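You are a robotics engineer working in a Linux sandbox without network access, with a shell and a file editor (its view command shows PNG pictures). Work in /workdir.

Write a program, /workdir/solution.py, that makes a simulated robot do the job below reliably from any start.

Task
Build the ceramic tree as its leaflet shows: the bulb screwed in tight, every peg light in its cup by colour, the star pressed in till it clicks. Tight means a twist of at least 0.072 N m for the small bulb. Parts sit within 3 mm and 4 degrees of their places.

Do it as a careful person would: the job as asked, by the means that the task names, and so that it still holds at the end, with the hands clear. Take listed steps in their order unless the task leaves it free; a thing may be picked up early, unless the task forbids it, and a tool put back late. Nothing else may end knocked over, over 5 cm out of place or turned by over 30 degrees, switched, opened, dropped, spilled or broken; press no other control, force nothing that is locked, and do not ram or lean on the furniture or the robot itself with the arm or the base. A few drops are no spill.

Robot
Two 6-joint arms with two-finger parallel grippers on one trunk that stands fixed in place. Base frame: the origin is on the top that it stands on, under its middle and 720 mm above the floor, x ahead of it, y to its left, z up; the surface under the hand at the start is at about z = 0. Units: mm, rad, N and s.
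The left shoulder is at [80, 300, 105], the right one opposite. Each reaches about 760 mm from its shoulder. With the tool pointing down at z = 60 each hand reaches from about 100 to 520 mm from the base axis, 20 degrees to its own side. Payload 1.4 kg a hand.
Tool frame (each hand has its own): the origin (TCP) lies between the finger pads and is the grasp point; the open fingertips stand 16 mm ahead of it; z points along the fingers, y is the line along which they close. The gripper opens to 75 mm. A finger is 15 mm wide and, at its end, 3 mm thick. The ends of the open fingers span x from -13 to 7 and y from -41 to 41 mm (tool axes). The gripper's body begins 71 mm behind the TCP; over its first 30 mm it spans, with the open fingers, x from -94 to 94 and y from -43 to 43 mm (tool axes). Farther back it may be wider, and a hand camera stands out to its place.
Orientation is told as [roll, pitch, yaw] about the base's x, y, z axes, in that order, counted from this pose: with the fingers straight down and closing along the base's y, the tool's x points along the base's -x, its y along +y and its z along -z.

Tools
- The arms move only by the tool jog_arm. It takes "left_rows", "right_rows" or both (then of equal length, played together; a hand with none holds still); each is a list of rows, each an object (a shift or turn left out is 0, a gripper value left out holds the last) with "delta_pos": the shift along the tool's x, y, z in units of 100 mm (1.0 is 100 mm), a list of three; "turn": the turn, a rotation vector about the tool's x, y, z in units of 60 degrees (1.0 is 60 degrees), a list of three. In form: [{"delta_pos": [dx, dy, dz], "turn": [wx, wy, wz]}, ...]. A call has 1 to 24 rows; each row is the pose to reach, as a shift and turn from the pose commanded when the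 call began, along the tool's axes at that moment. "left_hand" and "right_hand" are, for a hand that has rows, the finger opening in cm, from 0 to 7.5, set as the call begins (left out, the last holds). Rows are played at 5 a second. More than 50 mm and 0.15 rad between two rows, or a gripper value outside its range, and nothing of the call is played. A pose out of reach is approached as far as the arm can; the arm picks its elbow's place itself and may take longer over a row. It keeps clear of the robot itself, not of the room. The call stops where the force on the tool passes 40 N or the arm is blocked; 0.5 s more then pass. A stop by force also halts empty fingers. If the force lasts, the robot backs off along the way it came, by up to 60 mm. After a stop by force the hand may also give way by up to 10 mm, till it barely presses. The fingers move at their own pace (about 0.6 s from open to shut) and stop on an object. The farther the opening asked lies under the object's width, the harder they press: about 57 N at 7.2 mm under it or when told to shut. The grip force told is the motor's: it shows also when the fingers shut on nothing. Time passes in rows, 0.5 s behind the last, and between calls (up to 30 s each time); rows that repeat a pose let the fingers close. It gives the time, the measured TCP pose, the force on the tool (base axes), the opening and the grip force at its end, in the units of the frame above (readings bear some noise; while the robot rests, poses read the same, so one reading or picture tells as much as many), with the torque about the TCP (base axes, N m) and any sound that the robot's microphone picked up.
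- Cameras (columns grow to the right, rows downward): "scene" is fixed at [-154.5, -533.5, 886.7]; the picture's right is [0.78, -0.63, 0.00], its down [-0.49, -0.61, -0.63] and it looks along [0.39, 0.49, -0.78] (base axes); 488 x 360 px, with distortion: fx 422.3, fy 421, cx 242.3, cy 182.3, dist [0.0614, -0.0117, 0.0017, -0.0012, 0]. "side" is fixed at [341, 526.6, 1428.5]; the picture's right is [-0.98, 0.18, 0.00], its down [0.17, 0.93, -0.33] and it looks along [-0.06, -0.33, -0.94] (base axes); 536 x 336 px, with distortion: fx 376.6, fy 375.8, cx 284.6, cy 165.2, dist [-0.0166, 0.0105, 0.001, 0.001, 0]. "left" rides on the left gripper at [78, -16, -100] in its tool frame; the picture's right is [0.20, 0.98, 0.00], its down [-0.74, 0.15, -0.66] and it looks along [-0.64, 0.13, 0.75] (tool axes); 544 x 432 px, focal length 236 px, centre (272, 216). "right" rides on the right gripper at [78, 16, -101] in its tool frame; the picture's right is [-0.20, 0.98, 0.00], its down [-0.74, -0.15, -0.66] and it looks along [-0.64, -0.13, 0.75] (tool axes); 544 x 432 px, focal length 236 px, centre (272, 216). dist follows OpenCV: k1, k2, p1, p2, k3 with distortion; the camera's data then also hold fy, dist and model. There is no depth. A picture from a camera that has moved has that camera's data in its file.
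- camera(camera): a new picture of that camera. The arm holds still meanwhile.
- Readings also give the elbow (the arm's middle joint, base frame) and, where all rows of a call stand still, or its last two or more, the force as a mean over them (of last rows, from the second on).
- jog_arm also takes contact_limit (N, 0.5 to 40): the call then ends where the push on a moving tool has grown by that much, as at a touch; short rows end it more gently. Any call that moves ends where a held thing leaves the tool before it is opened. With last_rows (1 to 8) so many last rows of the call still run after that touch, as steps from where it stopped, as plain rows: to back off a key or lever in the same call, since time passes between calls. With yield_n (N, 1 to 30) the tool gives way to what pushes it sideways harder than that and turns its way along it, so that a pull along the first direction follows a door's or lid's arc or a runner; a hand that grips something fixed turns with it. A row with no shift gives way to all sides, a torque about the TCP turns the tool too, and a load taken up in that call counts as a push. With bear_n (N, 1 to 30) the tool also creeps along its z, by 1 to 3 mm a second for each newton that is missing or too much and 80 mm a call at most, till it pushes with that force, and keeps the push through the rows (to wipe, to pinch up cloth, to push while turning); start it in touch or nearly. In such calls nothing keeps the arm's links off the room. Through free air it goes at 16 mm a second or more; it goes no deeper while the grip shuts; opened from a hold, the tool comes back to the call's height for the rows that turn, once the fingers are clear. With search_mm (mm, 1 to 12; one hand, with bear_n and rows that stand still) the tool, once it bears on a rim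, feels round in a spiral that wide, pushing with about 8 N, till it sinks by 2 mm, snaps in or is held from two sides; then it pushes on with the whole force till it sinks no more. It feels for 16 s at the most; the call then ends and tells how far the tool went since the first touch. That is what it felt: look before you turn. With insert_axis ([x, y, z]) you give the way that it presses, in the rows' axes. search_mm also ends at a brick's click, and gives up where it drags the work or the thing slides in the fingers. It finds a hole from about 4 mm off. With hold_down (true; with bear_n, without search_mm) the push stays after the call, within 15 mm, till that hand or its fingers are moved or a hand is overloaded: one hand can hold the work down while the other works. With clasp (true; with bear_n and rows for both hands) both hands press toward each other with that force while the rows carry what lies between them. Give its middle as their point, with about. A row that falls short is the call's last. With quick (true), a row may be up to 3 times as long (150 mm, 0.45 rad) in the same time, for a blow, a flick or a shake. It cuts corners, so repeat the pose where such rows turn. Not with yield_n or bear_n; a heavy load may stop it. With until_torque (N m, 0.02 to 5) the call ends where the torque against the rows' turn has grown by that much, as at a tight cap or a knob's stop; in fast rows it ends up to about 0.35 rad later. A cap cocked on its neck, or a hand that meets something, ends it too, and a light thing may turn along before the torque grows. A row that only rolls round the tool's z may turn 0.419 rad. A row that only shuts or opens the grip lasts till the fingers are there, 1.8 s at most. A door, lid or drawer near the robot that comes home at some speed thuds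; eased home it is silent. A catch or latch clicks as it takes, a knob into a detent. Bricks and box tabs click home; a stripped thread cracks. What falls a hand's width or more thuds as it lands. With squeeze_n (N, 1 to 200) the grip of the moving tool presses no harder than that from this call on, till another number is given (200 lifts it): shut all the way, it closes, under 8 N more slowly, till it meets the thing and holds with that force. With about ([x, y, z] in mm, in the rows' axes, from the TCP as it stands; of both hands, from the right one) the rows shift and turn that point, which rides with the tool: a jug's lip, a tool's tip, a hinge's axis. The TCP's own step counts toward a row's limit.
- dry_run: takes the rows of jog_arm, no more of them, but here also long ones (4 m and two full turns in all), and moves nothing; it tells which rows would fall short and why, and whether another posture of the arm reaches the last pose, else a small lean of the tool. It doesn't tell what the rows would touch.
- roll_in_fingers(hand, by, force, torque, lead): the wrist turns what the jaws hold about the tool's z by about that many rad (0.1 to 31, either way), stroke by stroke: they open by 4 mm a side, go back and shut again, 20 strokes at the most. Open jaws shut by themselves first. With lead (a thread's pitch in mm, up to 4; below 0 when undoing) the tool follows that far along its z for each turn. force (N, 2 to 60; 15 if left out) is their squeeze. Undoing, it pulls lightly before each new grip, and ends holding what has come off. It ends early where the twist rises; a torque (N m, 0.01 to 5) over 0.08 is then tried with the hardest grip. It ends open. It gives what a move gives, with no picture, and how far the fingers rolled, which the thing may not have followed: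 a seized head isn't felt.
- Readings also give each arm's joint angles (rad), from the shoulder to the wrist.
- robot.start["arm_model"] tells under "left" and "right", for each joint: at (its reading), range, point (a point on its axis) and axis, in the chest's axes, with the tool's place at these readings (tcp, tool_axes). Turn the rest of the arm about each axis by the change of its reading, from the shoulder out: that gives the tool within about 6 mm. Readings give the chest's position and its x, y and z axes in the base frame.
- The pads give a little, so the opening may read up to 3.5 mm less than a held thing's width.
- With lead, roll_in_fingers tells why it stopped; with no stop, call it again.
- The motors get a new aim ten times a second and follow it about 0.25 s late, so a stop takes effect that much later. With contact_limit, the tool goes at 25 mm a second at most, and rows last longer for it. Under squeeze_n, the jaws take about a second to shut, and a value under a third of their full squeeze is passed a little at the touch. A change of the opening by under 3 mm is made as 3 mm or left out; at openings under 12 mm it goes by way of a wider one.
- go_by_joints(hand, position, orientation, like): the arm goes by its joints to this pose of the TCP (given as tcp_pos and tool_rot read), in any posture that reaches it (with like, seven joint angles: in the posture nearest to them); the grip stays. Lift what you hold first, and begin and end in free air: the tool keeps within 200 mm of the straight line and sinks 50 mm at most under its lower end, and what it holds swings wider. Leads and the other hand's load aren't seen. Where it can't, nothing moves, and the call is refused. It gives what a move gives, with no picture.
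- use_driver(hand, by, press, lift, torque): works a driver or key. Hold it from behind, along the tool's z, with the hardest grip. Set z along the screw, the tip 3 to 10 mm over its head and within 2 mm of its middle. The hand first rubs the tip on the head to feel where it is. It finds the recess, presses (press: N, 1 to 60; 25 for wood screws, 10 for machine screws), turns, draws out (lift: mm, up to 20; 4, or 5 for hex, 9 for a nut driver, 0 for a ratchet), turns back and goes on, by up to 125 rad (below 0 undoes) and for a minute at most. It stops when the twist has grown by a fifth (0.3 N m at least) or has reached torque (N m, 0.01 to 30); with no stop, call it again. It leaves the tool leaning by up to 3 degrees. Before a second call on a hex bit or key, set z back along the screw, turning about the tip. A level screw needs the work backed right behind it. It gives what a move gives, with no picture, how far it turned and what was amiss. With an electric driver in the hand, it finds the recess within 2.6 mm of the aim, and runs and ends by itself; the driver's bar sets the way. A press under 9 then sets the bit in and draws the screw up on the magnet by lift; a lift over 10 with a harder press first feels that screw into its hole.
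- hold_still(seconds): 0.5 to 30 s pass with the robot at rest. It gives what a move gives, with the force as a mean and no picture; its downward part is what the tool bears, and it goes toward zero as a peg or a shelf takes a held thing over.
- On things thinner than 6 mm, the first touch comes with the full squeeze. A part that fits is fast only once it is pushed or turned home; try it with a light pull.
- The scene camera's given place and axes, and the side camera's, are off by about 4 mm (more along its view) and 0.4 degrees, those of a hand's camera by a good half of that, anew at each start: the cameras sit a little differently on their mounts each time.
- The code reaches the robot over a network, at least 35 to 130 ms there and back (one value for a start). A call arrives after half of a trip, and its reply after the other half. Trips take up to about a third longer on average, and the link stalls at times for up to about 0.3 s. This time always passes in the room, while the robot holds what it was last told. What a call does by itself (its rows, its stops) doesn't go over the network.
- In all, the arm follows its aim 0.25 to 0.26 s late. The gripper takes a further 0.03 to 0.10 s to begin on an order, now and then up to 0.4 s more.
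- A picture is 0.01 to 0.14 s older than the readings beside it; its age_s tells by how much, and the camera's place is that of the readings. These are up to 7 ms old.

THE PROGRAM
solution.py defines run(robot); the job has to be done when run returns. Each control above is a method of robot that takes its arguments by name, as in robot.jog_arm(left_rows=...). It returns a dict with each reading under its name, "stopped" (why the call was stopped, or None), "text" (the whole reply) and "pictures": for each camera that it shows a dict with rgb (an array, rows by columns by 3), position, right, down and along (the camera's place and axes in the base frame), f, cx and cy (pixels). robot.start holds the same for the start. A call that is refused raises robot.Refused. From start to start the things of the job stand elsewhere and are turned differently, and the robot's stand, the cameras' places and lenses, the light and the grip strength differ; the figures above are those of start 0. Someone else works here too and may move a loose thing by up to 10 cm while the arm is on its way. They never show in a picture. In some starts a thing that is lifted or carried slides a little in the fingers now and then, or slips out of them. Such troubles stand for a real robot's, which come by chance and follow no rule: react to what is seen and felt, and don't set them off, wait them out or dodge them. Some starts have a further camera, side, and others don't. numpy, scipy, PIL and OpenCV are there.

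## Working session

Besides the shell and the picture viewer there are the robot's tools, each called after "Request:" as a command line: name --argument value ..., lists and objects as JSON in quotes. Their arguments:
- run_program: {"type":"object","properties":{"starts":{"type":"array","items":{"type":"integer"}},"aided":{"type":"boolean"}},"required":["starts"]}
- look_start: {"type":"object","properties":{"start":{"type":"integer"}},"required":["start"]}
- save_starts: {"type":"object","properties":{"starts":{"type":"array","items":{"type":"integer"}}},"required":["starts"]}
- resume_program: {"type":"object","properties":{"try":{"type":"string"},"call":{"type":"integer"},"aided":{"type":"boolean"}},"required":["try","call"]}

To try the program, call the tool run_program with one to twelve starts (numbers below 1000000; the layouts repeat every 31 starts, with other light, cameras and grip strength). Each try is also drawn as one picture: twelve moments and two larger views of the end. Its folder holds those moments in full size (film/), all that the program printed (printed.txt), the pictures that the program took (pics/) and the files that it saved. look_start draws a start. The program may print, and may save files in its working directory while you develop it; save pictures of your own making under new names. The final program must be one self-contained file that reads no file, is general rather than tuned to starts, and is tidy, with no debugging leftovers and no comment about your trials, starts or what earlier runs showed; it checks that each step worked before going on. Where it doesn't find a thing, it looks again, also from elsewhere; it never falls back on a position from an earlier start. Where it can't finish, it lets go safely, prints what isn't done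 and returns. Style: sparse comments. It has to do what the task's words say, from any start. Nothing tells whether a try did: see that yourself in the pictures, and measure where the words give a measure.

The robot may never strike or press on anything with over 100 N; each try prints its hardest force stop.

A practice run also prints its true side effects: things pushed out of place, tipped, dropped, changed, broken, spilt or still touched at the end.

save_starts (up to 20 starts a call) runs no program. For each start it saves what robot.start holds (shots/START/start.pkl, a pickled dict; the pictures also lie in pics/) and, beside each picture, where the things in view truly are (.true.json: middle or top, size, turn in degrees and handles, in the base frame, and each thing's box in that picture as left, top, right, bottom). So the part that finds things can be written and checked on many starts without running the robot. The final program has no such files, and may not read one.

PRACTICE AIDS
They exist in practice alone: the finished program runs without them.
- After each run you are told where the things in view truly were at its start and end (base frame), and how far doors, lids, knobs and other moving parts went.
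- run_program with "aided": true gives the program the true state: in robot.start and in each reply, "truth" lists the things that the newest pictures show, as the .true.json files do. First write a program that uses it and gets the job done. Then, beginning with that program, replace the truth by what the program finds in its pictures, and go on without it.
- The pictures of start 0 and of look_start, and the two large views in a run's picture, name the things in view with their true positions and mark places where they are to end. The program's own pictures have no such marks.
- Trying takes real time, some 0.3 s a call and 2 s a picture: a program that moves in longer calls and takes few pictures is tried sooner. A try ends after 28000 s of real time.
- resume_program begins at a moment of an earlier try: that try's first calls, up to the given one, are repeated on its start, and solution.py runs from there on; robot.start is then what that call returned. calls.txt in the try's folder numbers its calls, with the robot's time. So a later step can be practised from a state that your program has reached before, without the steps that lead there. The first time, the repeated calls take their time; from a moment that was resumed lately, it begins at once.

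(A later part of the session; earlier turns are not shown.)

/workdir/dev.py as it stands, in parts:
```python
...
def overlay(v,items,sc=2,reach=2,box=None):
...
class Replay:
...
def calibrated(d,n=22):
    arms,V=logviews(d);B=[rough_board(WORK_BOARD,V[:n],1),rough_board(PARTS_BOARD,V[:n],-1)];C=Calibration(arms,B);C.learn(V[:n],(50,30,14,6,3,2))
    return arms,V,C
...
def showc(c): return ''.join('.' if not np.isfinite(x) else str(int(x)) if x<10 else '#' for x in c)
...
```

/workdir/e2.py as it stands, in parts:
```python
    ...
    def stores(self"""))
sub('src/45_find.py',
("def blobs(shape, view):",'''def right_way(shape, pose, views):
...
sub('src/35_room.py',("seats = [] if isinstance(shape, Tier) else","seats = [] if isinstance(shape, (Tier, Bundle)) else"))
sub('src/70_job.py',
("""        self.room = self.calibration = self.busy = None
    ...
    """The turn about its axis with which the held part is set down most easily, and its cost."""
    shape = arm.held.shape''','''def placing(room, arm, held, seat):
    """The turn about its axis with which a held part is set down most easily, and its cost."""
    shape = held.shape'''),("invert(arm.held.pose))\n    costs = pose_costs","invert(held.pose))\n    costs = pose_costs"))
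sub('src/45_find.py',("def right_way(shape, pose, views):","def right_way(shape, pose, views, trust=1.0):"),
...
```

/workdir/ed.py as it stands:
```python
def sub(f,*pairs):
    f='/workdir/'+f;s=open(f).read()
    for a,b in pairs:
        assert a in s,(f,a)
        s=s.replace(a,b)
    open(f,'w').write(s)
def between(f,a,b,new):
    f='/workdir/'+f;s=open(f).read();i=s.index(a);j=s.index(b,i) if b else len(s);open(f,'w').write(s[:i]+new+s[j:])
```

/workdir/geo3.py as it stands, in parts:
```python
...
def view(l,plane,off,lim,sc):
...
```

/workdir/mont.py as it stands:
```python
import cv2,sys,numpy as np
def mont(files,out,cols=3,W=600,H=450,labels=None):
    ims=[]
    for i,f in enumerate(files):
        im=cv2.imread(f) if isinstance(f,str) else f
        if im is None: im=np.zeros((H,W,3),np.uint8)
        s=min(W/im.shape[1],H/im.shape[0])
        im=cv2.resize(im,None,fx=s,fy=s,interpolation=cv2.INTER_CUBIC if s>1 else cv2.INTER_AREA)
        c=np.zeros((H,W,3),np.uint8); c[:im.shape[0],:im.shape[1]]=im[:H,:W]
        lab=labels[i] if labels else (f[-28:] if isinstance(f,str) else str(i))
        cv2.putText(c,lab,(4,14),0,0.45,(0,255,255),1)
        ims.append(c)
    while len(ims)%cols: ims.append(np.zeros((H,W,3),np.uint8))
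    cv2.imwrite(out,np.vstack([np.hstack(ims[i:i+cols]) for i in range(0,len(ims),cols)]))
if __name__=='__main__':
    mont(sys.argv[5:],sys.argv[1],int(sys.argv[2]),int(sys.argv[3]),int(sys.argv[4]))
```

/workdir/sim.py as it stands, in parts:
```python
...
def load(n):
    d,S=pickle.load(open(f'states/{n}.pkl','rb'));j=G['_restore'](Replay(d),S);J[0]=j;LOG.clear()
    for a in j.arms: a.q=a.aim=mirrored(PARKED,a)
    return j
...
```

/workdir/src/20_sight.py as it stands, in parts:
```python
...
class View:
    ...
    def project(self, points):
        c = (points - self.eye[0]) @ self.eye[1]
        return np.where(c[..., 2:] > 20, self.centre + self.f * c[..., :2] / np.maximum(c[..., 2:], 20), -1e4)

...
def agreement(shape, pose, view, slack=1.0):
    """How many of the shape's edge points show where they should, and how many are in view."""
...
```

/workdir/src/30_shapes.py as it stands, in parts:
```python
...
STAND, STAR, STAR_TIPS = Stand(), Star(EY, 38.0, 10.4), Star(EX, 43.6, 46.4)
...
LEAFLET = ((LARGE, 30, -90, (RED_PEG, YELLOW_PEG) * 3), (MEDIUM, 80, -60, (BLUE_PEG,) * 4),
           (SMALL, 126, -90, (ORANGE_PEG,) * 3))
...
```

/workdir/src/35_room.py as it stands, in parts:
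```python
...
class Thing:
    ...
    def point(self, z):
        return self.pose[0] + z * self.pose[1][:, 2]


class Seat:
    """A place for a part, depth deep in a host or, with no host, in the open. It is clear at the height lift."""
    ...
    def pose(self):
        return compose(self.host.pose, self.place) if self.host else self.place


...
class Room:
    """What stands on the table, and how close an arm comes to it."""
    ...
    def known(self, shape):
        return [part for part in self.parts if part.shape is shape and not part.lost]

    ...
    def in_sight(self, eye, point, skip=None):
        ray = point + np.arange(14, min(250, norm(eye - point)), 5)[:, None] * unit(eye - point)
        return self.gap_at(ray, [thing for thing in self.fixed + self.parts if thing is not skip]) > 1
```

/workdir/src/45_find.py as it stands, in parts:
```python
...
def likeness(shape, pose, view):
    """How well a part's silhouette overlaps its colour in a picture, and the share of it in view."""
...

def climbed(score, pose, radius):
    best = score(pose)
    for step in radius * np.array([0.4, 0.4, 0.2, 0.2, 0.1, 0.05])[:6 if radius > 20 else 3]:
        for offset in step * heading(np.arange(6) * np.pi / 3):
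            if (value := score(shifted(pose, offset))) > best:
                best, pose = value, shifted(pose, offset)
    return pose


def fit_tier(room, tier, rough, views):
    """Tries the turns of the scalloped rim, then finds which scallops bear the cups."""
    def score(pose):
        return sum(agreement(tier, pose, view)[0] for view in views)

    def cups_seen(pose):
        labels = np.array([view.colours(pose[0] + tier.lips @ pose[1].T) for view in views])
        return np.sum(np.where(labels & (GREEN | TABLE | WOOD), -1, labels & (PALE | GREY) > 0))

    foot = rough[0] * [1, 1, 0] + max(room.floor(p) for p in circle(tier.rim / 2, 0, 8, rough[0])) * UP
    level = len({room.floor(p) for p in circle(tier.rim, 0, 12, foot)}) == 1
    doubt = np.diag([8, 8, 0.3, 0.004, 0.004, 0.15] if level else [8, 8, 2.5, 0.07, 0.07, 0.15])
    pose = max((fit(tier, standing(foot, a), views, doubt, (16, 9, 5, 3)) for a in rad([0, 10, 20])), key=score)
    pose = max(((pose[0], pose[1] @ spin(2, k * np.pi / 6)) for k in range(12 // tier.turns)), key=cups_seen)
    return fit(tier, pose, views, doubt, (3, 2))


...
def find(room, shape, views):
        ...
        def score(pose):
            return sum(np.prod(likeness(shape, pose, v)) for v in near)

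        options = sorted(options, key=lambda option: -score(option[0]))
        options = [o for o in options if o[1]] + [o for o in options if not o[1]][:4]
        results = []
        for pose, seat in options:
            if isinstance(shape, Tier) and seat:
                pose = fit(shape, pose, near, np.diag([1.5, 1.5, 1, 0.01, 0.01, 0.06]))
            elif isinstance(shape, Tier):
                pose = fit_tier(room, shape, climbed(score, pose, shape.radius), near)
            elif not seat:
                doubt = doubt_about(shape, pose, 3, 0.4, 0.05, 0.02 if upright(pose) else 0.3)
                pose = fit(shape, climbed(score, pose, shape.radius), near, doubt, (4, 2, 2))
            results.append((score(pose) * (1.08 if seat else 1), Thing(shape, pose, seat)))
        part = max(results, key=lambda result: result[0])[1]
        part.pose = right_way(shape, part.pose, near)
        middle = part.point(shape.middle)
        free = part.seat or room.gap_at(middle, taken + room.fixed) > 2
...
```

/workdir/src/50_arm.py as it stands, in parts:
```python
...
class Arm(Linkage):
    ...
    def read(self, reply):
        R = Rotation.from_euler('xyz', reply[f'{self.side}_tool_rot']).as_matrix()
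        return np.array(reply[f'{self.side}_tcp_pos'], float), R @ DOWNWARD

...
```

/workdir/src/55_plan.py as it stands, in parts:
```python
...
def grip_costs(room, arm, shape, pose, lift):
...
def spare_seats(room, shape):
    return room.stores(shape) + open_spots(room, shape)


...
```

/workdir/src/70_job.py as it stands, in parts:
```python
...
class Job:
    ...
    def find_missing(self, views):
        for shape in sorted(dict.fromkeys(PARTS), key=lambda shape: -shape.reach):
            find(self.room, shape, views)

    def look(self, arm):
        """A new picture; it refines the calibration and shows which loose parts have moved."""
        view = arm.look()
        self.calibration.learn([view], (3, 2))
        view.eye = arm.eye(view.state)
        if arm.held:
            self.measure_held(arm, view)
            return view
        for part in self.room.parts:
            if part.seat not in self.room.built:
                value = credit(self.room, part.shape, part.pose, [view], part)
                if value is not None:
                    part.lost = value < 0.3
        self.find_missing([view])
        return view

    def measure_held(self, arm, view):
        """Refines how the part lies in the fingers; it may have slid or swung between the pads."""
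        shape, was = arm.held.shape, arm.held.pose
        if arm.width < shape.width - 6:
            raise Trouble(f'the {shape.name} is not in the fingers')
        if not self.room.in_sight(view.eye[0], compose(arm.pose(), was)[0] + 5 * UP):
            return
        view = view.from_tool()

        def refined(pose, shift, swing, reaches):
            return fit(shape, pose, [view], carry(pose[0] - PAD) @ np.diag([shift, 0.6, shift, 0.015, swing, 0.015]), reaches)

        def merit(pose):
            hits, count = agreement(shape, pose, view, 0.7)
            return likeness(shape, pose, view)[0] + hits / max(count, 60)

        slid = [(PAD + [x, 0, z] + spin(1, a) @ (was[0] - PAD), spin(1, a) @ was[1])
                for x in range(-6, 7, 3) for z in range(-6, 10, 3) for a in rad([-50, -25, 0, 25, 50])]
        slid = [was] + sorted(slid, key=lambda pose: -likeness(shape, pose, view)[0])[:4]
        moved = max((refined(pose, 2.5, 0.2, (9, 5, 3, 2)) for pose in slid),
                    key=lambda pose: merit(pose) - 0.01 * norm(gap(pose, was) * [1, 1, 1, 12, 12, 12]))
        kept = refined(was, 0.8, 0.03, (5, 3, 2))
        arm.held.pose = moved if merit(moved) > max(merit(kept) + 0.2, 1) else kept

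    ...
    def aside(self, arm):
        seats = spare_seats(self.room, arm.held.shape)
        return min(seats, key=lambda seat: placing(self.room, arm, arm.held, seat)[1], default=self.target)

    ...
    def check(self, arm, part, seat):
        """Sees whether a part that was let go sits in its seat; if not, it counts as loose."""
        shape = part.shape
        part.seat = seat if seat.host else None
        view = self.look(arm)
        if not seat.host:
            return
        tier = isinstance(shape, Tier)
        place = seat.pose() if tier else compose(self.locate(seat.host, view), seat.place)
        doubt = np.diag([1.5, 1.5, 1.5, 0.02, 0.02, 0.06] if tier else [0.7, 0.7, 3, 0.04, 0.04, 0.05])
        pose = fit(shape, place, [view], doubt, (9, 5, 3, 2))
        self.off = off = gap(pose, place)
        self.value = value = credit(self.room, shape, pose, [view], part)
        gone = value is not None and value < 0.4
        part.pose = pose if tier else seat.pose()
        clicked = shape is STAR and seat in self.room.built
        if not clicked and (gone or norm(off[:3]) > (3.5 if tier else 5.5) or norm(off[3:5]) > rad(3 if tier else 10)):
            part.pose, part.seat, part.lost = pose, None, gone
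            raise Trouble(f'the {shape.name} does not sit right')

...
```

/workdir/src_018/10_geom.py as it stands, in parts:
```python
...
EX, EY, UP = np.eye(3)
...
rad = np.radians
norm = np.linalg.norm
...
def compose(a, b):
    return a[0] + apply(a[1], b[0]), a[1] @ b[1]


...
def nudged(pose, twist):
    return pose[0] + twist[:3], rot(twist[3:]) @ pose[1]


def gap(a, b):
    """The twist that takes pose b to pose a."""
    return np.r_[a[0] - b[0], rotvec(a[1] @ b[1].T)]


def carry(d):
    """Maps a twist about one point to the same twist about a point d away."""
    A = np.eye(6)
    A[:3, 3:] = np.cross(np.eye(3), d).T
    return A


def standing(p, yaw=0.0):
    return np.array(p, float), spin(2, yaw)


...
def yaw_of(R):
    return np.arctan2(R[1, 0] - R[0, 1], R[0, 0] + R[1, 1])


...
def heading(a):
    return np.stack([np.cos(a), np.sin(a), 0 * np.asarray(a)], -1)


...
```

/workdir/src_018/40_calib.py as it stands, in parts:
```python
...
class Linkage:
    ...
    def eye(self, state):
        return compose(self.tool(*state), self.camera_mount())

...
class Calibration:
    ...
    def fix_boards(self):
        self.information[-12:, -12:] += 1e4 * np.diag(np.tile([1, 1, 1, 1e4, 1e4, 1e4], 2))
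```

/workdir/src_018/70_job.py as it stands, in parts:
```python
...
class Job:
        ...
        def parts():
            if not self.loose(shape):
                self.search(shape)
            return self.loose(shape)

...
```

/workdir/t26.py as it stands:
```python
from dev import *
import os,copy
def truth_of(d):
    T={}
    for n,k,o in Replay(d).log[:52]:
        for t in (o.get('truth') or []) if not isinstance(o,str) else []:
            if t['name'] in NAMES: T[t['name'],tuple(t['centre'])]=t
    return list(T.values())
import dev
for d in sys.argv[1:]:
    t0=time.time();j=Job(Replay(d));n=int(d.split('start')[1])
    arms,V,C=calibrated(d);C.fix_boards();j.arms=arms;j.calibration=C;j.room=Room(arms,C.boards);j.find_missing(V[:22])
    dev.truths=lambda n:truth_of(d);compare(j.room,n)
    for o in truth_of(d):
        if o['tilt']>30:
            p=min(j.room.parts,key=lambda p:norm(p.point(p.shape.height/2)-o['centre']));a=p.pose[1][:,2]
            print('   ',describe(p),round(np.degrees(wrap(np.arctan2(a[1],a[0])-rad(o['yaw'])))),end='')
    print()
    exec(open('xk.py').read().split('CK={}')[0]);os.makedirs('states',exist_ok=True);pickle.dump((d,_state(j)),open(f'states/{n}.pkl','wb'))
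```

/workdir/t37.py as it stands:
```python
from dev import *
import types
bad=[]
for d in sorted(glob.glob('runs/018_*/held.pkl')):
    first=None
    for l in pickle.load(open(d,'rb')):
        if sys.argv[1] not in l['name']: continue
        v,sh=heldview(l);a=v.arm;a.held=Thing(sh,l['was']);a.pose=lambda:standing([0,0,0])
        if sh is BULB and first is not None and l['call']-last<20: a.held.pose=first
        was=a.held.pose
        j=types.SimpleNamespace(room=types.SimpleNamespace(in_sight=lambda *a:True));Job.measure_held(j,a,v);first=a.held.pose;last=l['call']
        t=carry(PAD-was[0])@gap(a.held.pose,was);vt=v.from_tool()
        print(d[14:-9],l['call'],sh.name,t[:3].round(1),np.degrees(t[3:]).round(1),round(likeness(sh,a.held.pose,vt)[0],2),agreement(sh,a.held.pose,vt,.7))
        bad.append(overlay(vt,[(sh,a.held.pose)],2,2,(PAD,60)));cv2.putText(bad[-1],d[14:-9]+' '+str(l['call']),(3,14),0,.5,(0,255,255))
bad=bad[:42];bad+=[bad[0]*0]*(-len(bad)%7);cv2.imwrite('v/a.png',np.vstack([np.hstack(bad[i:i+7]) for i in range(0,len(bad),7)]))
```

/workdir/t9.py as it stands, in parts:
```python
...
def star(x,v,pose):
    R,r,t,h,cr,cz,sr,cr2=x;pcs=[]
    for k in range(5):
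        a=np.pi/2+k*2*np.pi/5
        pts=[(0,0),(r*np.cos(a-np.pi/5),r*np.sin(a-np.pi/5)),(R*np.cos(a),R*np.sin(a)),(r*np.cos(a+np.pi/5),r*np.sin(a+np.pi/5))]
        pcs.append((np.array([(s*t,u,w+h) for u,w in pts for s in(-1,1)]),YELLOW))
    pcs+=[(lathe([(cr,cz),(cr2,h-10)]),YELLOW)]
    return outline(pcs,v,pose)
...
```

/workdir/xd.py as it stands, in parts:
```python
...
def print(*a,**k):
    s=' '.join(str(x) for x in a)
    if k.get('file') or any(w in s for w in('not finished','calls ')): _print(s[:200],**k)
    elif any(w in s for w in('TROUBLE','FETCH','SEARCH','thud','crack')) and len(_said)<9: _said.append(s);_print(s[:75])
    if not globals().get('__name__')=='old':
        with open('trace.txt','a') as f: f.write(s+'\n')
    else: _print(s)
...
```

```bash
cd /workdir; export OMP_NUM_THREADS=1 OPENBLAS_NUM_THREADS=1; python3 - <<'E'
from ed import *
sub('src/70_job.py',
("""                if value is not None:
                    part.lost = value < 0.3
""","""                if value is not None and (part.lost or norm(part.pose[0] - view.eye[0]) < 290):
                    part.lost = value < 0.3
"""),
("""rad([-50, -25, 0, 25, 50])]""","""rad([-50, -25, 0, 25, 50, 180])]"""),
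("""        slid = [was] + sorted(slid, key=lambda pose: -likeness(shape, pose, view)[0])[:4]
""","""        slid = [was] + sorted(slid, key=lambda pose: -likeness(shape, pose, view)[0])[:5]
"""),
("0.01 * norm(gap(pose, was) * [1, 1, 1, 12, 12, 12]))","0.01 * min(norm(gap(pose, was) * [1, 1, 1, 12, 12, 12]), 20))"),
)
E
(python3 t37.py bulb > /tmp/b.txt; cp v/a.png v/bulb.png) & python3 - <<'E' > /tmp/p.txt
import sys;sys.argv=['x','peg']
exec(open('t37.py').read().replace("v/a.png","v/peg.png"))
E
wait; cat /tmp/b.txt | cut -c1-110; wc -l /tmp/p.txt; awk '{print}' /tmp/p.txt | python3 -c "
import sys,re
for l in sys.stdin:
    a=re.findall(r'\[([^\]]*)\]',l);t=[abs(float(x)) for x in a[0].split()];w=[abs(float(x)) for x in a[1].split()]
    if max(t)>2 or max(w)>6: print(l[:110].rstrip())
"
```

```text
26 60 bulb [-0.1  0.1  0.4] [-0.3  0.2 -0.5] 0.9 [51 59]
26 64 bulb [-0.4 -0.1  0.2] [-0.3 -0.3 -0.5] 0.8 [38 58]
26 67 bulb [ 0.1  0.1 -0.1] [ 0.2 -0.2  0.3] 0.84 [50 58]
26 76 bulb [-1.1 -0.1  0.4] [0.  9.5 0.1] 0.89 [46 56]
26 85 bulb [ 1.6 -0.  -0.1] [ 0.6 -7.5  0.9] 0.88 [51 58]
26 107 bulb [-4.3  1.3 -0.8] [ 0.1 31.4  0.1] 0.93 [39 55]
31 105 bulb [-0.3  1.3  1.2] [0.3 2.4 0.3] 0.59 [29 58]
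31 110 bulb [  -5.2    0.6 -104.6] [ -0.2 176.6   0.2] 0.57 [45 63]
31 112 bulb [-0.   0.1  0.1] [-0.  -0.2 -0. ] 0.55 [36 65]
36 60 bulb [-0.1 -0.4  0.4] [-0.5  1.3  0.1] 0.94 [85 98]
36 63 bulb [-0.1  0.1  0.2] [ 0.1 -0.7 -0.1] 0.95 [59 99]
36 66 bulb [0.  0.1 0. ] [ 0.   0.5 -0. ] 0.94 [56 93]
36 68 bulb [ 0.  -0.1 -0.1] [ 0.1 -0.3 -0. ] 0.92 [62 94]
48 61 bulb [ 0.  -0.4  0.3] [-0.2  0.7  0. ] 0.94 [79 95]
48 64 bulb [-0.1  0.2  0. ] [ 0.1 -0.3 -0.1] 0.93 [69 95]
48 68 bulb [ 0.1  0.  -0. ] [-0.3 -0.3  0.1] 0.93 [59 90]
49 68 bulb [ 1.4 -0.9  0.6] [-0.  -0.2  0.3] 0.55 [  8 106]
49 71 bulb [ 0.1 -0.3  0. ] [-0.1 -0.4  0.3] 0.55 [  5 103]
49 104 bulb [-0.6 -0.3 -0.2] [-0.1  1.8 -0.2] 0.96 [48 62]
49 107 bulb [ 0.3 -0.2  0.5] [-0.  -0.8 -0. ] 0.91 [55 60]
49 109 bulb [-0.   0.1  0.2] [ 0.2 -0.1  0.2] 0.89 [44 61]
9 62 bulb [ 0.2  0.2 -0.1] [ 0.  -0.9 -0.7] 0.82 [82 99]
9 66 bulb [ 0.  -0.1  0.6] [-0.   1.5  0.3] 0.82 [67 98]
9 69 bulb [ 0.  -0.   0.1] [0.  0.7 0.1] 0.82 [54 92]
9 93 bulb [-1.2 -0.   0.7] [-0.2  0.8  0.6] 0.89 [ 87 109]
9 97 bulb [-0.3  0.1  0.4] [-0.3  0.3  0.9] 0.91 [ 61 122]
9 100 bulb [-0.5 -0.1  0.4] [0.1 0.8 0.1] 0.91 [ 59 117]
9 104 bulb [ 0.1 -0.  -0.2] [ 0.3  0.9 -0.8] 0.87 [ 60 107]
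9 108 bulb [-0.9 -0.2  0.4] [-0.   1.6  0. ] 0.83 [ 52 103]
9 132 bulb [-1.6  0.4  1. ] [ 0.3  4.3 -1.4] 0.88 [ 80 102]
9 134 bulb [ 0.4 -0.1  0.1] [-0.  -1.  -0.1] 0.83 [ 67 105]
9 137 bulb [-0.5  0.1  0.1] [ 0.1  1.3 -0.4] 0.86 [53 96]
9 161 bulb [-1.5  0.1 -0.1] [-0.1  5.  -0.2] 0.96 [47 68]
9 165 bulb [0.  0.  0.3] [ 0.  -3.   0.1] 0.92 [52 59]
9 168 bulb [-0.  -0.   0.2] [ 0.1 -0.9  0.2] 0.88 [48 61]
98 /tmp/p.txt
```

```bash
cd /workdir; grep -n -m14 "" runs/018_start31/trace.txt | cut -c1-200; grep -n "bul" runs/018_start31/trace.txt | cut -c1-160 | head -20
```

```text
1:survey 52 18 lart(390,363,43 T0) medt(429,-262,41 T0) smat(461,108,43 T0) stas(432,-409,42 S) bulb(391,-416,22 T95) redl(267,297,29 S) redl(305,172,27 T1) redl(236,506,6 T91) yell(272,-374,28 S) yel
2:#52 FETCH bulb(391,-416,22 T95)
3:#71 SEARCH bulb
4:#73 FETCH bulb(390,-415,21 T93)
5:#89 TAKE right bulb(349,-77,15 T95) az 280 tilt -75.0
6:#93 TROUBLE the bulb has moved
7:#93 TAKE right bulb(356,-77,14 T88) az 90 tilt 60.0
8:   #105 held [-0.6 1.3 0.1|0.3 1.4 0.4] [20 60]
9:   width 21.0
10:#105 PUT right [292.  89.  51.] built
11:   #110 held [1.2 0.2 3.6|-0.2 0.7 -0.2] [37 60]
12:   host [0.6 -0.4 -0.2|0.0 0.1 0.0] [31 59] 0.0
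13:   #112 held [0.3 -0.0 0.1|-0.3 0.4 -0.4] [37 62]
14:   host [-0.4 -0.1 -0.1|0.0 0.0 0.0] [39 88] 0.0
1:survey 52 18 lart(390,363,43 T0) medt(429,-262,41 T0) smat(461,108,43 T0) stas(432,-409,42 S) bulb(391,-416,22 T95) redl(267,297,29 S) redl(305,172,27 T1) red
2:#52 FETCH bulb(391,-416,22 T95)
3:#71 SEARCH bulb
4:#73 FETCH bulb(390,-415,21 T93)
5:#89 TAKE right bulb(349,-77,15 T95) az 280 tilt -75.0
6:#93 TROUBLE the bulb has moved
7:#93 TAKE right bulb(356,-77,14 T88) az 90 tilt 60.0
42:#263 TROUBLE there is no room to turn the bulb
43:The tree is not finished: there is no room to turn the bulb.
```

View /workdir/v/bulb.png

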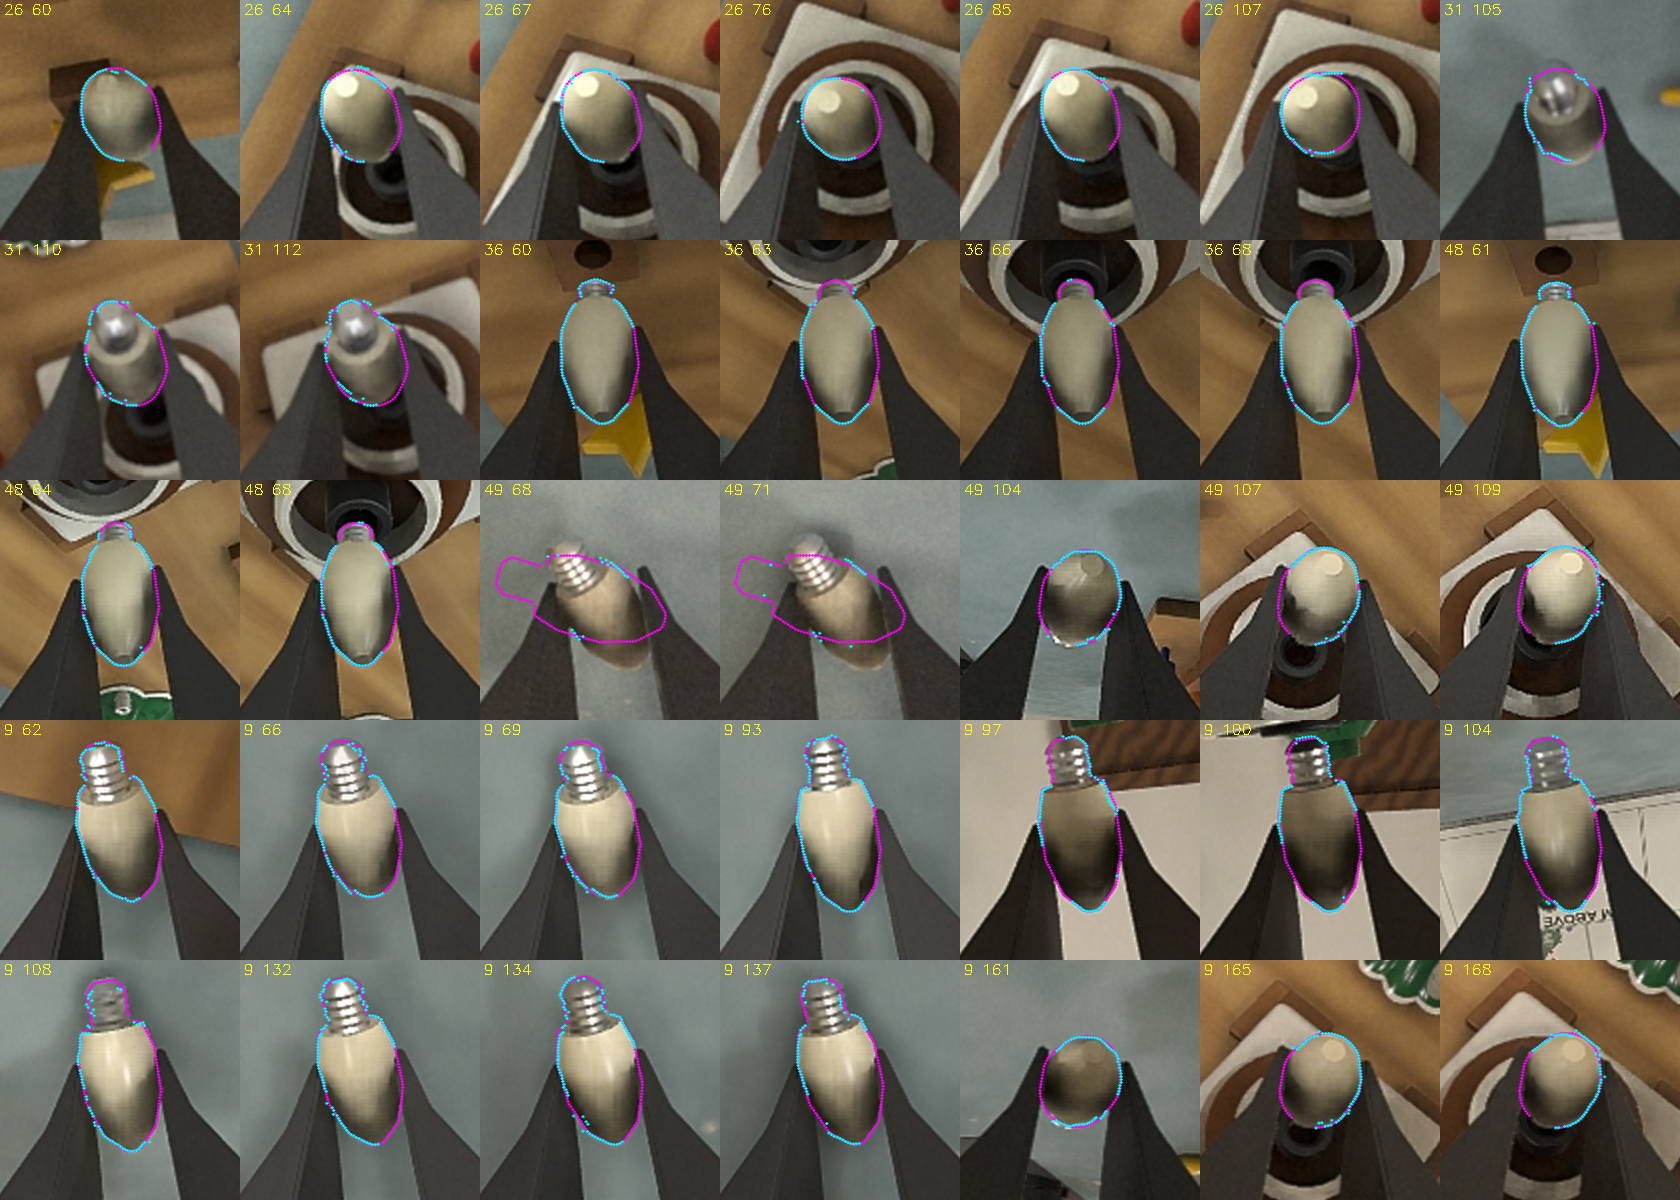

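```bash
cd /workdir; export OMP_NUM_THREADS=1 OPENBLAS_NUM_THREADS=1; python3 - <<'E'
from ed import *
sub('src/70_job.py',
("""        seats = spare_seats(self.room, arm.held.shape)
        return min(seats,""","""        shape = arm.held.shape
        seats = (open_spots if isinstance(shape, Lamp) and self.failures > 3 else spare_seats)(self.room, shape)
        return min(seats,"""),
("""        part.seat = seat if seat.host else None
        view = self.look(arm)
""","""        part.seat, part.sure = seat if seat.host else None, bool(seat.host)
        view = self.look(arm)
"""),
("""            part.pose, part.seat, part.lost = pose, None, gone
""","""            part.pose, part.seat, part.lost, part.sure = pose, None, gone, tier
"""),
)
E
(python3 t26.py runs/016_start{3,9,11,26} runs/017_start{31,32,33,36} > /tmp/a.txt 2>&1 &  python3 t26.py runs/017_start{37,39,41,43,46,47,48,49} > /tmp/b.txt 2>&1; wait); cat /tmp/a.txt /tmp/b.txt | cut -c1-330
```

```text
start 3 found 18 of 18; frame [ 8.2  0.8 -8.8] worst 1.6
    redl(240,506,6.1 T92 y117) 89    bulb(388,-367,20.7 T91 y-95) -82
start 9 found 18 of 18; frame [-3.1  1.7  5.4] worst 1.6
    yell(202,-237,6.6 T90 y170) 91    yell(297,-548,6.2 T87 y79) 90    blul(154,196,5.8 T90 y105) 90
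start 11 found 18 of 18; frame [ -2.2   0.3 -14.5] worst 1.2
    yell(300,-182,16.5 T90 y-12) 89    redl(165,320,6.0 T90 y179) -90    oral(133,-367,6.3 T89 y34) 89
  OFF small bulb [352.0, -392.0, 21.0] 90 [-8.3  3.4  0.4] -2 0
start 26 found 18 of 18; frame [-12.3  -0.5  -6.1] worst 1.4
    redl(246,304,15.9 T90 y1) 90    blul(255,-328,16.2 T91 y10) -90    oral(251,-296,16.4 T88 y-3) -90    bulb(329,-391,21.4 T88 y-25) 66
start 31 found 18 of 18; frame [-3.3  1.1  0.6] worst 1.6
    redl(236,506,5.9 T92 y79) -91    bulb(391,-416,21.8 T97 y-50) -81
start 32 found 18 of 18; frame [-11.3  -1.9   1.6] worst 1.1

start 33 found 18 of 18; frame [ 5.1 -0.2 -0.8] worst 1.2
    blul(274,-119,6.2 T91 y120) -90
start 36 found 18 of 18; frame [ 2.6 -1.5  1.9] worst 1.1
    blul(206,-202,6.1 T89 y-129) -89    blul(311,-321,16.2 T91 y12) -89    redl(257,504,6.2 T90 y111) -90
start 37 found 18 of 18; frame [-5.  -1.9 16. ] worst 1.1
    redl(284,512,5.7 T92 y136) -89    redl(270,181,16.4 T90 y-90) -89    bulb(400,-430,20.6 T91 y94) -80
start 39 found 18 of 18; frame [ 7.  -0.  20.7] worst 1.7
    yell(354,-515,6.3 T93 y-88) 91
start 41 found 18 of 18; frame [ 4.3  0.5 -2.3] worst 1.4
    yell(191,-401,6.8 T90 y179) 89    bulb(323,-336,21.0 T92 y-58) -82
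start 43 found 18 of 18; frame [  0.8   0.6 -12. ] worst 1.8
    redl(157,85,5.9 T90 y133) 90    blul(288,-148,5.9 T90 y88) -91    bulb(319,-414,21.1 T95 y-107) -81
start 46 found 18 of 18; frame [-13.5   0.7  -6.7] worst 1.2
    redl(168,125,6.1 T89 y179) 90    bulb(288,-386,20.8 T92 y73) -82
start 47 found 18 of 18; frame [ 1.3  1.2 15.3] worst 1.0
    blul(122,241,5.9 T89 y-168) 91    bulb(344,-375,21.0 T93 y60) -81
start 48 found 18 of 18; frame [  0.3  -0.8 -19.1] worst 1.3
    oral(246,-263,16.4 T90 y-5) 90    redl(127,258,6.1 T91 y-180) 90    yell(141,-197,6.2 T90 y-3) -90
  OFF large tree tier [433.0, 440.0, 43.0] 0 [-50.7 -37.4   0.3] 0 -0.2
start 49 found 18 of 18; frame [ 4.6  1.2 -5.6] worst 1.6
    yell(258,-448,6.4 T91 y-70) 89    bulb(385,-333,20.7 T92 y38) -81
```

```bash
cd /workdir; export OMP_NUM_THREADS=1 OPENBLAS_NUM_THREADS=1; cat > t41.py <<'E'
from dev import *
import dev
d=sys.argv[1];sh=eval(sys.argv[2])
j=Job(Replay(d));arms,V,C=calibrated(d);C.fix_boards();j.arms=arms;j.calibration=C;j.room=Room(arms,C.boards);j.find_missing(V[:22])
p=j.room.known(sh)[0];c=p.point(sh.middle);ims=[]
for v in sorted(V[:22],key=lambda v:norm(v.eye[0]-c)):
    l=likeness(sh,p.pose,v)
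    if l[1]>.2:
        print(v.call,round(norm(v.eye[0]-c)),np.round(l,2),agreement(sh,p.pose,v,.7),j.room.in_sight(v.eye[0],c,p))
        a=overlay(v,[(sh,p.pose)],4,2,(c,32));u=v.project(c).astype(int);L=cv2.copyMakeBorder(((v.labels&sh.colour>0)*255).astype('u1'),32,32,32,32,0)[u[1]:u[1]+64,u[0]:u[0]+64]
        ims.append(np.vstack([a,cv2.cvtColor(cv2.resize(L,(256,256),interpolation=0),8)]))
cv2.imwrite('v/a.png',np.hstack(ims[:6]))
E
python3 t41.py runs/016_start26 BULB
```

```text
46 237 [0.52 0.29] [ 2 54] TrueTraceback (most recent call last):
  File "/workdir/t41.py", line 11, in <module>
    ims.append(np.vstack([a,cv2.cvtColor(cv2.resize(L,(256,256),interpolation=0),8)]))
                                         ~~~~~~~~~~^^^^^^^^^^^^^^^^^^^^^^^^^^^^^
cv2.error: OpenCV(4.12.0) /io/opencv/modules/imgproc/src/resize.cpp:4208: error: (-215:Assertion failed) !ssize.empty() in function 'resize'
```

View /workdir/v/a.png

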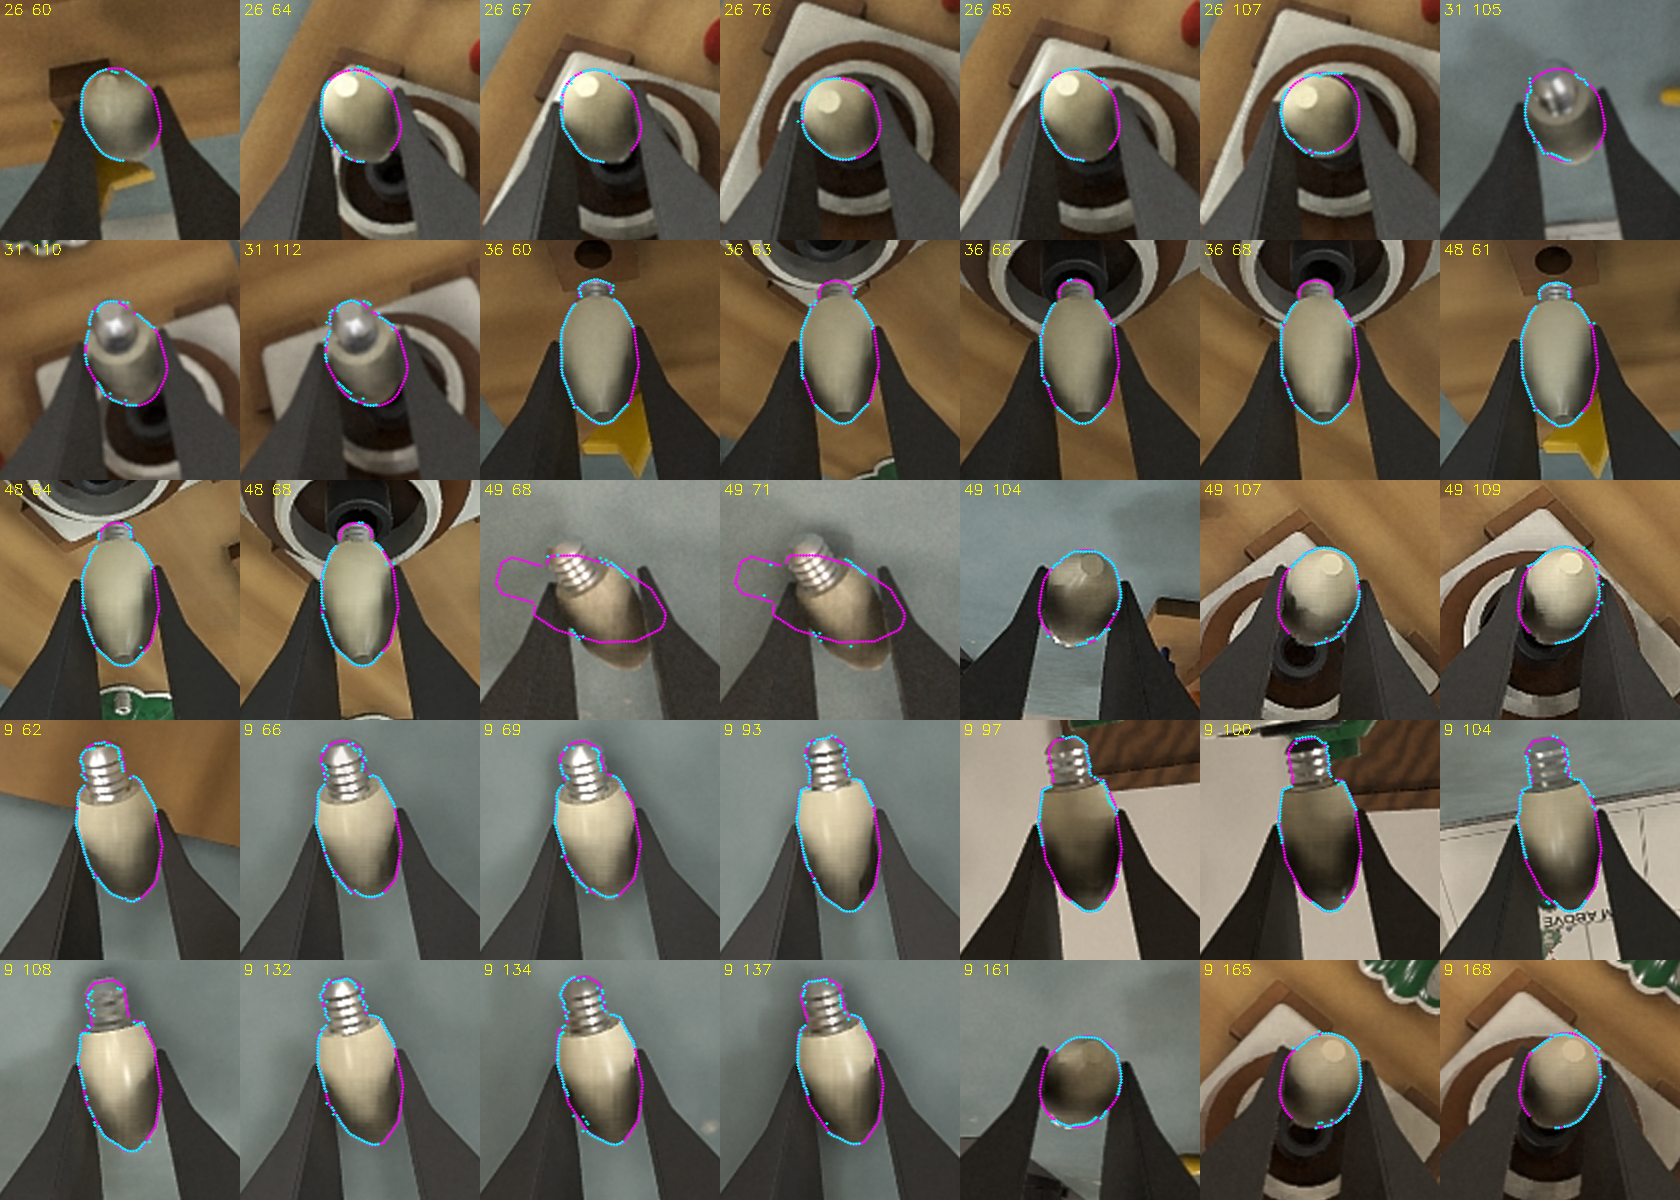

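```bash
cd /workdir; export OMP_NUM_THREADS=1 OPENBLAS_NUM_THREADS=1; sed -i 's/if l\[1\]>.2:/if l[1]>.5:/' t41.py; python3 t41.py runs/016_start26 BULB; sed -n 1,40p runs/018_start26/trace.txt | cut -c1-150 | head -30
```

```text
36 252 [0.71 1.  ] [15 77] True
34 270 [0.77 0.92] [16 77] True
48 285 [0.7 1. ] [15 65] True
50 313 [0.7 1. ] [15 77] True
44 356 [0.71 1.  ] [18 46] True
30 423 [0.69 1.  ] [11 55] True
survey 52 18 lart(375,403,43 T0) medt(383,-280,41 T0) smat(359,50,43 T0) stas(371,-413,42 S) bulb(338,-395,21 T90) redl(246,304,16 T91) redl(247,159,2
#52 TAKE right bulb(338,-395,21 T90) az 90 tilt 60.0
   #60 held [-0.0 0.0 0.3|-0.2 0.5 -0.4] [38 59]
   width 21.1
#60 PUT right [234.  85.  51.] built
   #64 held [0.5 0.2 -0.3|0.3 -2.2 0.6] [37 59]
   host [1.1 -0.4 -0.1|-0.1 0.0 -0.0] [54 82] -0.3
   #67 held [6.1 -0.3 0.3|-0.4 12.4 -0.4] [33 69]
   host [1.0 -0.4 -0.6|-0.1 0.0 -0.0] [38 80] -0.3
   #76 held [-4.9 0.4 -1.3|-0.0 -12.0 -0.1] [29 52]
   host [1.2 -2.0 0.1|0.1 0.0 0.0] [ 71 100] -0.3
   #85 held [8.0 -1.0 0.2|-0.1 3.2 -0.5] [30 71]
   host [1.4 -1.3 -0.7|-0.0 0.0 0.0] [39 84] -0.3
   #93 above [2.4 -2.5 -1.9|-0.6 0.2 -0.5]
#104 TROUBLE the bulb did not go in
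#105 PUT right [234.  85.  51.] built
   #107 held [8.0 -0.2 -5.1|0.0 -27.2 -0.2] [38 96]
   host [0.5 -2.2 0.3|0.0 0.1 0.0] [ 68 111] -0.3
#107 TROUBLE the bulb has turned in the fingers
#107 PUT right [234.  85.  51.] built
#110 TROUBLE the right arm stopped: stopped in row 8 (right hand): the held thing left the tool; the commanded pose is now the measured one
#111 SEARCH bulb
#117 TAKE right bulb(285,-407,35 T3) az 300 tilt -7.5
#120 TROUBLE the bulb has moved
#120 FETCH bulb(358,-616,11 T91)
#123 TROUBLE the bulb has moved
#123 FETCH bulb(684,-603,25 T0)
#123 TROUBLE no grip brings the bulb to its place
#123 FETCH bulb(684,-603,25 T0)
#123 TROUBLE no grip brings the bulb to its place
```

View /workdir/v/a.png

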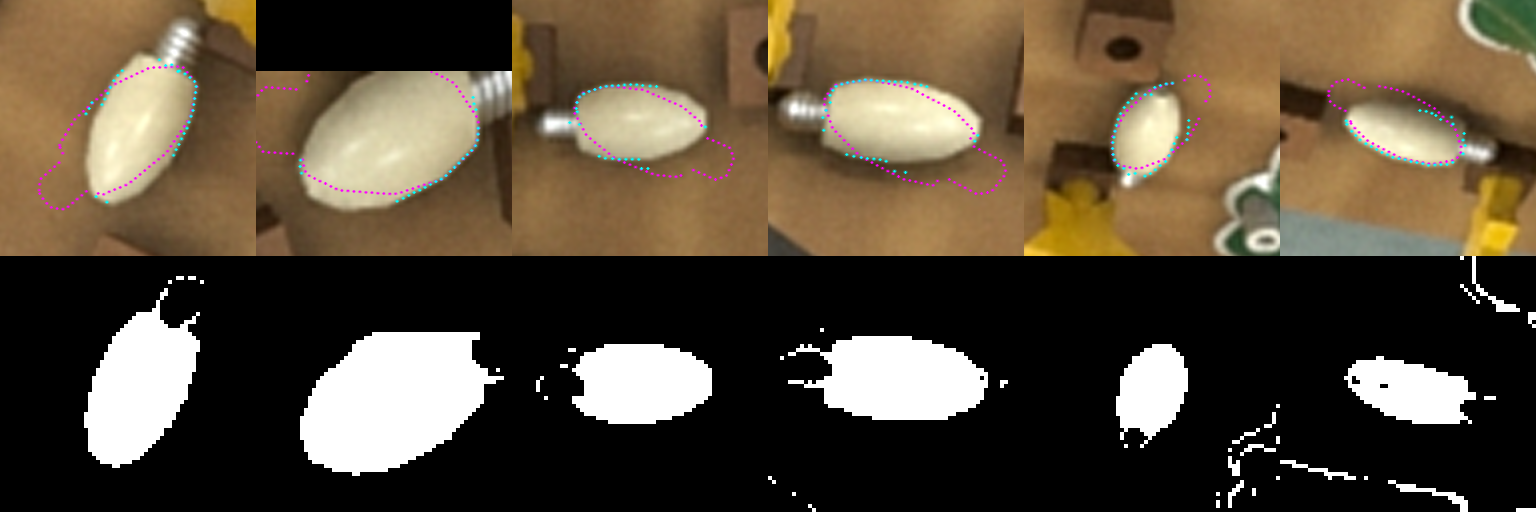

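```bash
cd /workdir; export OMP_NUM_THREADS=1 OPENBLAS_NUM_THREADS=1; python3 - <<'E'
from ed import *
between('src/45_find.py','def climbed','def fit_tier','''def climbed(score, shape, pose):
    """Shifts a pose and turns it about the upright, in ever smaller steps, to raise its score."""
    best, tier = score(pose), isinstance(shape, Tier)
    for step in (0.4, 0.4, 0.2, 0.2, 0.1, 0.05)[:6 if tier else 4]:
        twists = [np.r_[step * shape.radius * heading(a), 0, 0, 0] for a in np.arange(6) * np.pi / 3]
        twists += [] if tier else [np.r_[0, 0, 0, way * step * UP] for way in (-0.8, 0.8)]
        for twist in twists:
            tried = nudged(pose, carry(-shape.middle * pose[1][:, 2]) @ twist)
            if (value := score(tried)) > best:
                best, pose = value, tried
    return pose


''')
sub('src/45_find.py',("climbed(score, pose, shape.radius)","climbed(score, shape, pose)"))
E
(python3 t26.py runs/016_start{3,9,11,26} runs/017_start{31,32,33,36} > /tmp/a.txt 2>&1 &  python3 t26.py runs/017_start{37,39,41,43,46,47,48,49} > /tmp/b.txt 2>&1; wait); cat /tmp/a.txt /tmp/b.txt | sed -E 's/\([^)]*\)//g; s/frame \[[^]]*\]//' | paste -sd' ' | sed 's/start/\nstart/g' | tr -s ' '
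```

```text
start 3 found 18 of 18; worst 1.6 redl 89 bulb -83 
start 9 found 18 of 18; worst 1.6 yell 91 yell 90 blul 90 
start 11 found 18 of 18; worst 1.2 yell 89 redl -90 oral 89 
start 26 found 18 of 18; worst 1.5 redl 90 blul -90 oral -90 bulb -90 
start 31 found 18 of 18; worst 1.5 redl -90 bulb -81 
start 32 found 18 of 18; worst 1.1 
start 33 found 18 of 18; worst 1.2 blul -90 
start 36 found 18 of 18; worst 1.1 blul -89 blul -89 redl -90 
start 37 found 18 of 18; worst 1.1 redl -89 redl -89 bulb -80 
start 39 found 18 of 18; worst 1.6 yell 91 
start 41 found 18 of 18; worst 1.4 yell 89 bulb -82 
start 43 found 18 of 18; worst 1.6 redl 90 blul -91 bulb -81 
start 46 found 18 of 18; worst 1.2 redl 90 bulb -82 
start 47 found 18 of 18; worst 1.0 blul 91 bulb -81 
start 48 found 18 of 18; worst 1.3 oral 90 redl 90 yell -91 OFF large tree tier [433.0, 440.0, 43.0] 0 [-50.7 -37.4 0.3] 0 -0.2 
start 49 found 18 of 18; worst 1.7 yell 89 bulb -81
```

```bash
cd /workdir; export OMP_NUM_THREADS=1 OPENBLAS_NUM_THREADS=1; (timeout 560 python3 sim.py 3 9 11 26 31 32 33 36 > /tmp/a.txt 2>&1 &  timeout 560 python3 sim.py 37 39 41 43 46 47 48 49 > /tmp/b.txt 2>&1; wait); cat /tmp/a.txt /tmp/b.txt | sed -E 's/ [lr][a-z]{3}[0-9]>[0-9]\b//g' | cut -c1-700
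```

```text
3 ok 41s
9 ok 72s rbul3>1RELAY FETCHblul(154,196,5.8 T90 y105) lblu10>2
11 ok 72s FETCHredl(165,320,6.0 T90 y179) lred4>2RELAY ryel6>2RELAY
26 ok 58s lred2>1RELAY
31 ok 69s FETCHbulb(391,-415,21.6 T95 y-50) lred1>1RELAY lred3>2RELAY
32 ok 46s
33 ok 50s lred1>1RELAY
36 ok 84s lred1>1RELAY lred3>2RELAY FETCHblul(206,-202,6.1 T89 y-129) rblu3>2RELAY
37 ok 56s lred5>2RELAY
39 ok 61s lsma1>0RELAY lred1>1RELAY ryel3>2RELAY
41 FAIL the star could not be brought to its place 115s FETCHbulb(323,-336,21.0 T92 y-58) lred2>1RELAY ryel4>2RELAY !!no grip brings the star to its place!!
43 ok 47s rbul14bulb(319,-414,21.0 T95 y-107)>2
46 ok 52s rbul11>2
```

```bash
cd /workdir; export OMP_NUM_THREADS=1 OPENBLAS_NUM_THREADS=1; (timeout 560 python3 sim.py 47 48 49 > /tmp/a.txt 2>&1 &
cat > t42.py <<'E'
from sim import *
for n in (41,3,32,46,39):
    j=load(n);r=j.room;star=r.known(STAR)[0]
    r.parts=[star];st=r.stand
    for sh,h,t,pegs in LEAFLET:
        T=Thing(sh,compose(st.pose,standing([0,0,h],rad(t))));r.parts.append(T)
        for c,p in zip(sh.cups,pegs): r.parts.append(Thing(p,compose(T.pose,standing(c-9*UP))))
    seat=Seat(T,standing([0,0,54]),12)
    print(n,star.pose[0].round(),np.degrees(yaw_of(star.pose[1])).round(),seat.pose()[0].round(),np.degrees(yaw_of(seat.pose()[1])).round())
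    for nm,pose in(('pick',star.pose),('put',seat.pose())):
        for a in j.arms:
            c=grip_costs(r,a,STAR,pose,30);print(' ',nm,a.side[0],showc(c[0]),showc(c[18]))
E
python3 t42.py; wait);  cat /tmp/a.txt | sed -E 's/ [lr][a-z]{3}[0-9]>[0-9]\b//g' | cut -c1-700
```

```text
41 [ 436. -330.   12.] 90.0 [300. 187. 190.] -90.0
  pick l ......................... .........................
  pick r ........423111111226..... ......322131111235.......
  put l ......................... .........................
  put r ......................... 221113...................
3 [ 440. -401.   12.] 91.0 [304.  86. 190.] -90.0
  pick l ......................... .........................
  pick r ..........5211111224..... ....52211131124..........
  put l 5321113.................. ..................2223...
  put r ......................... 2211100..................
32 [ 424. -412.   12.] 90.0 [284.  86. 190.] -90.0
  pick l ......................... .........................
  pick r .........44111111224..... ....522211311124.........
  put l 32211102................. ................322224...
  put r ......................... 22111003.................
46 [ 419. -413.   12.] 90.0 [282.  86. 190.] -90.0
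  pick l ......................... .........................
  pick r .........34111111224..... ....522211311113.........
  put l 53211112................. .................43334...
  put r ......................... 22111002.................
39 [ 450. -401.   12.] 91.0 [300.  94. 190.] -89.0
  pick l ......................... .........................
  pick r ...........421111224..... ....522111323............
  put l 32211113................. .................43335...
  put r ......................... 2211100..................
47 FAIL the blue peg light could not be brought to its place 412s rbul5>1RELAY lred1>1RELAY FETCHblul(122,241,5.9 T90 y-168) !!the blue peg light is out of reach!! FETCHblul(122,241,5.9 T90 y-168) !!the blue peg light is out of reach!!
```

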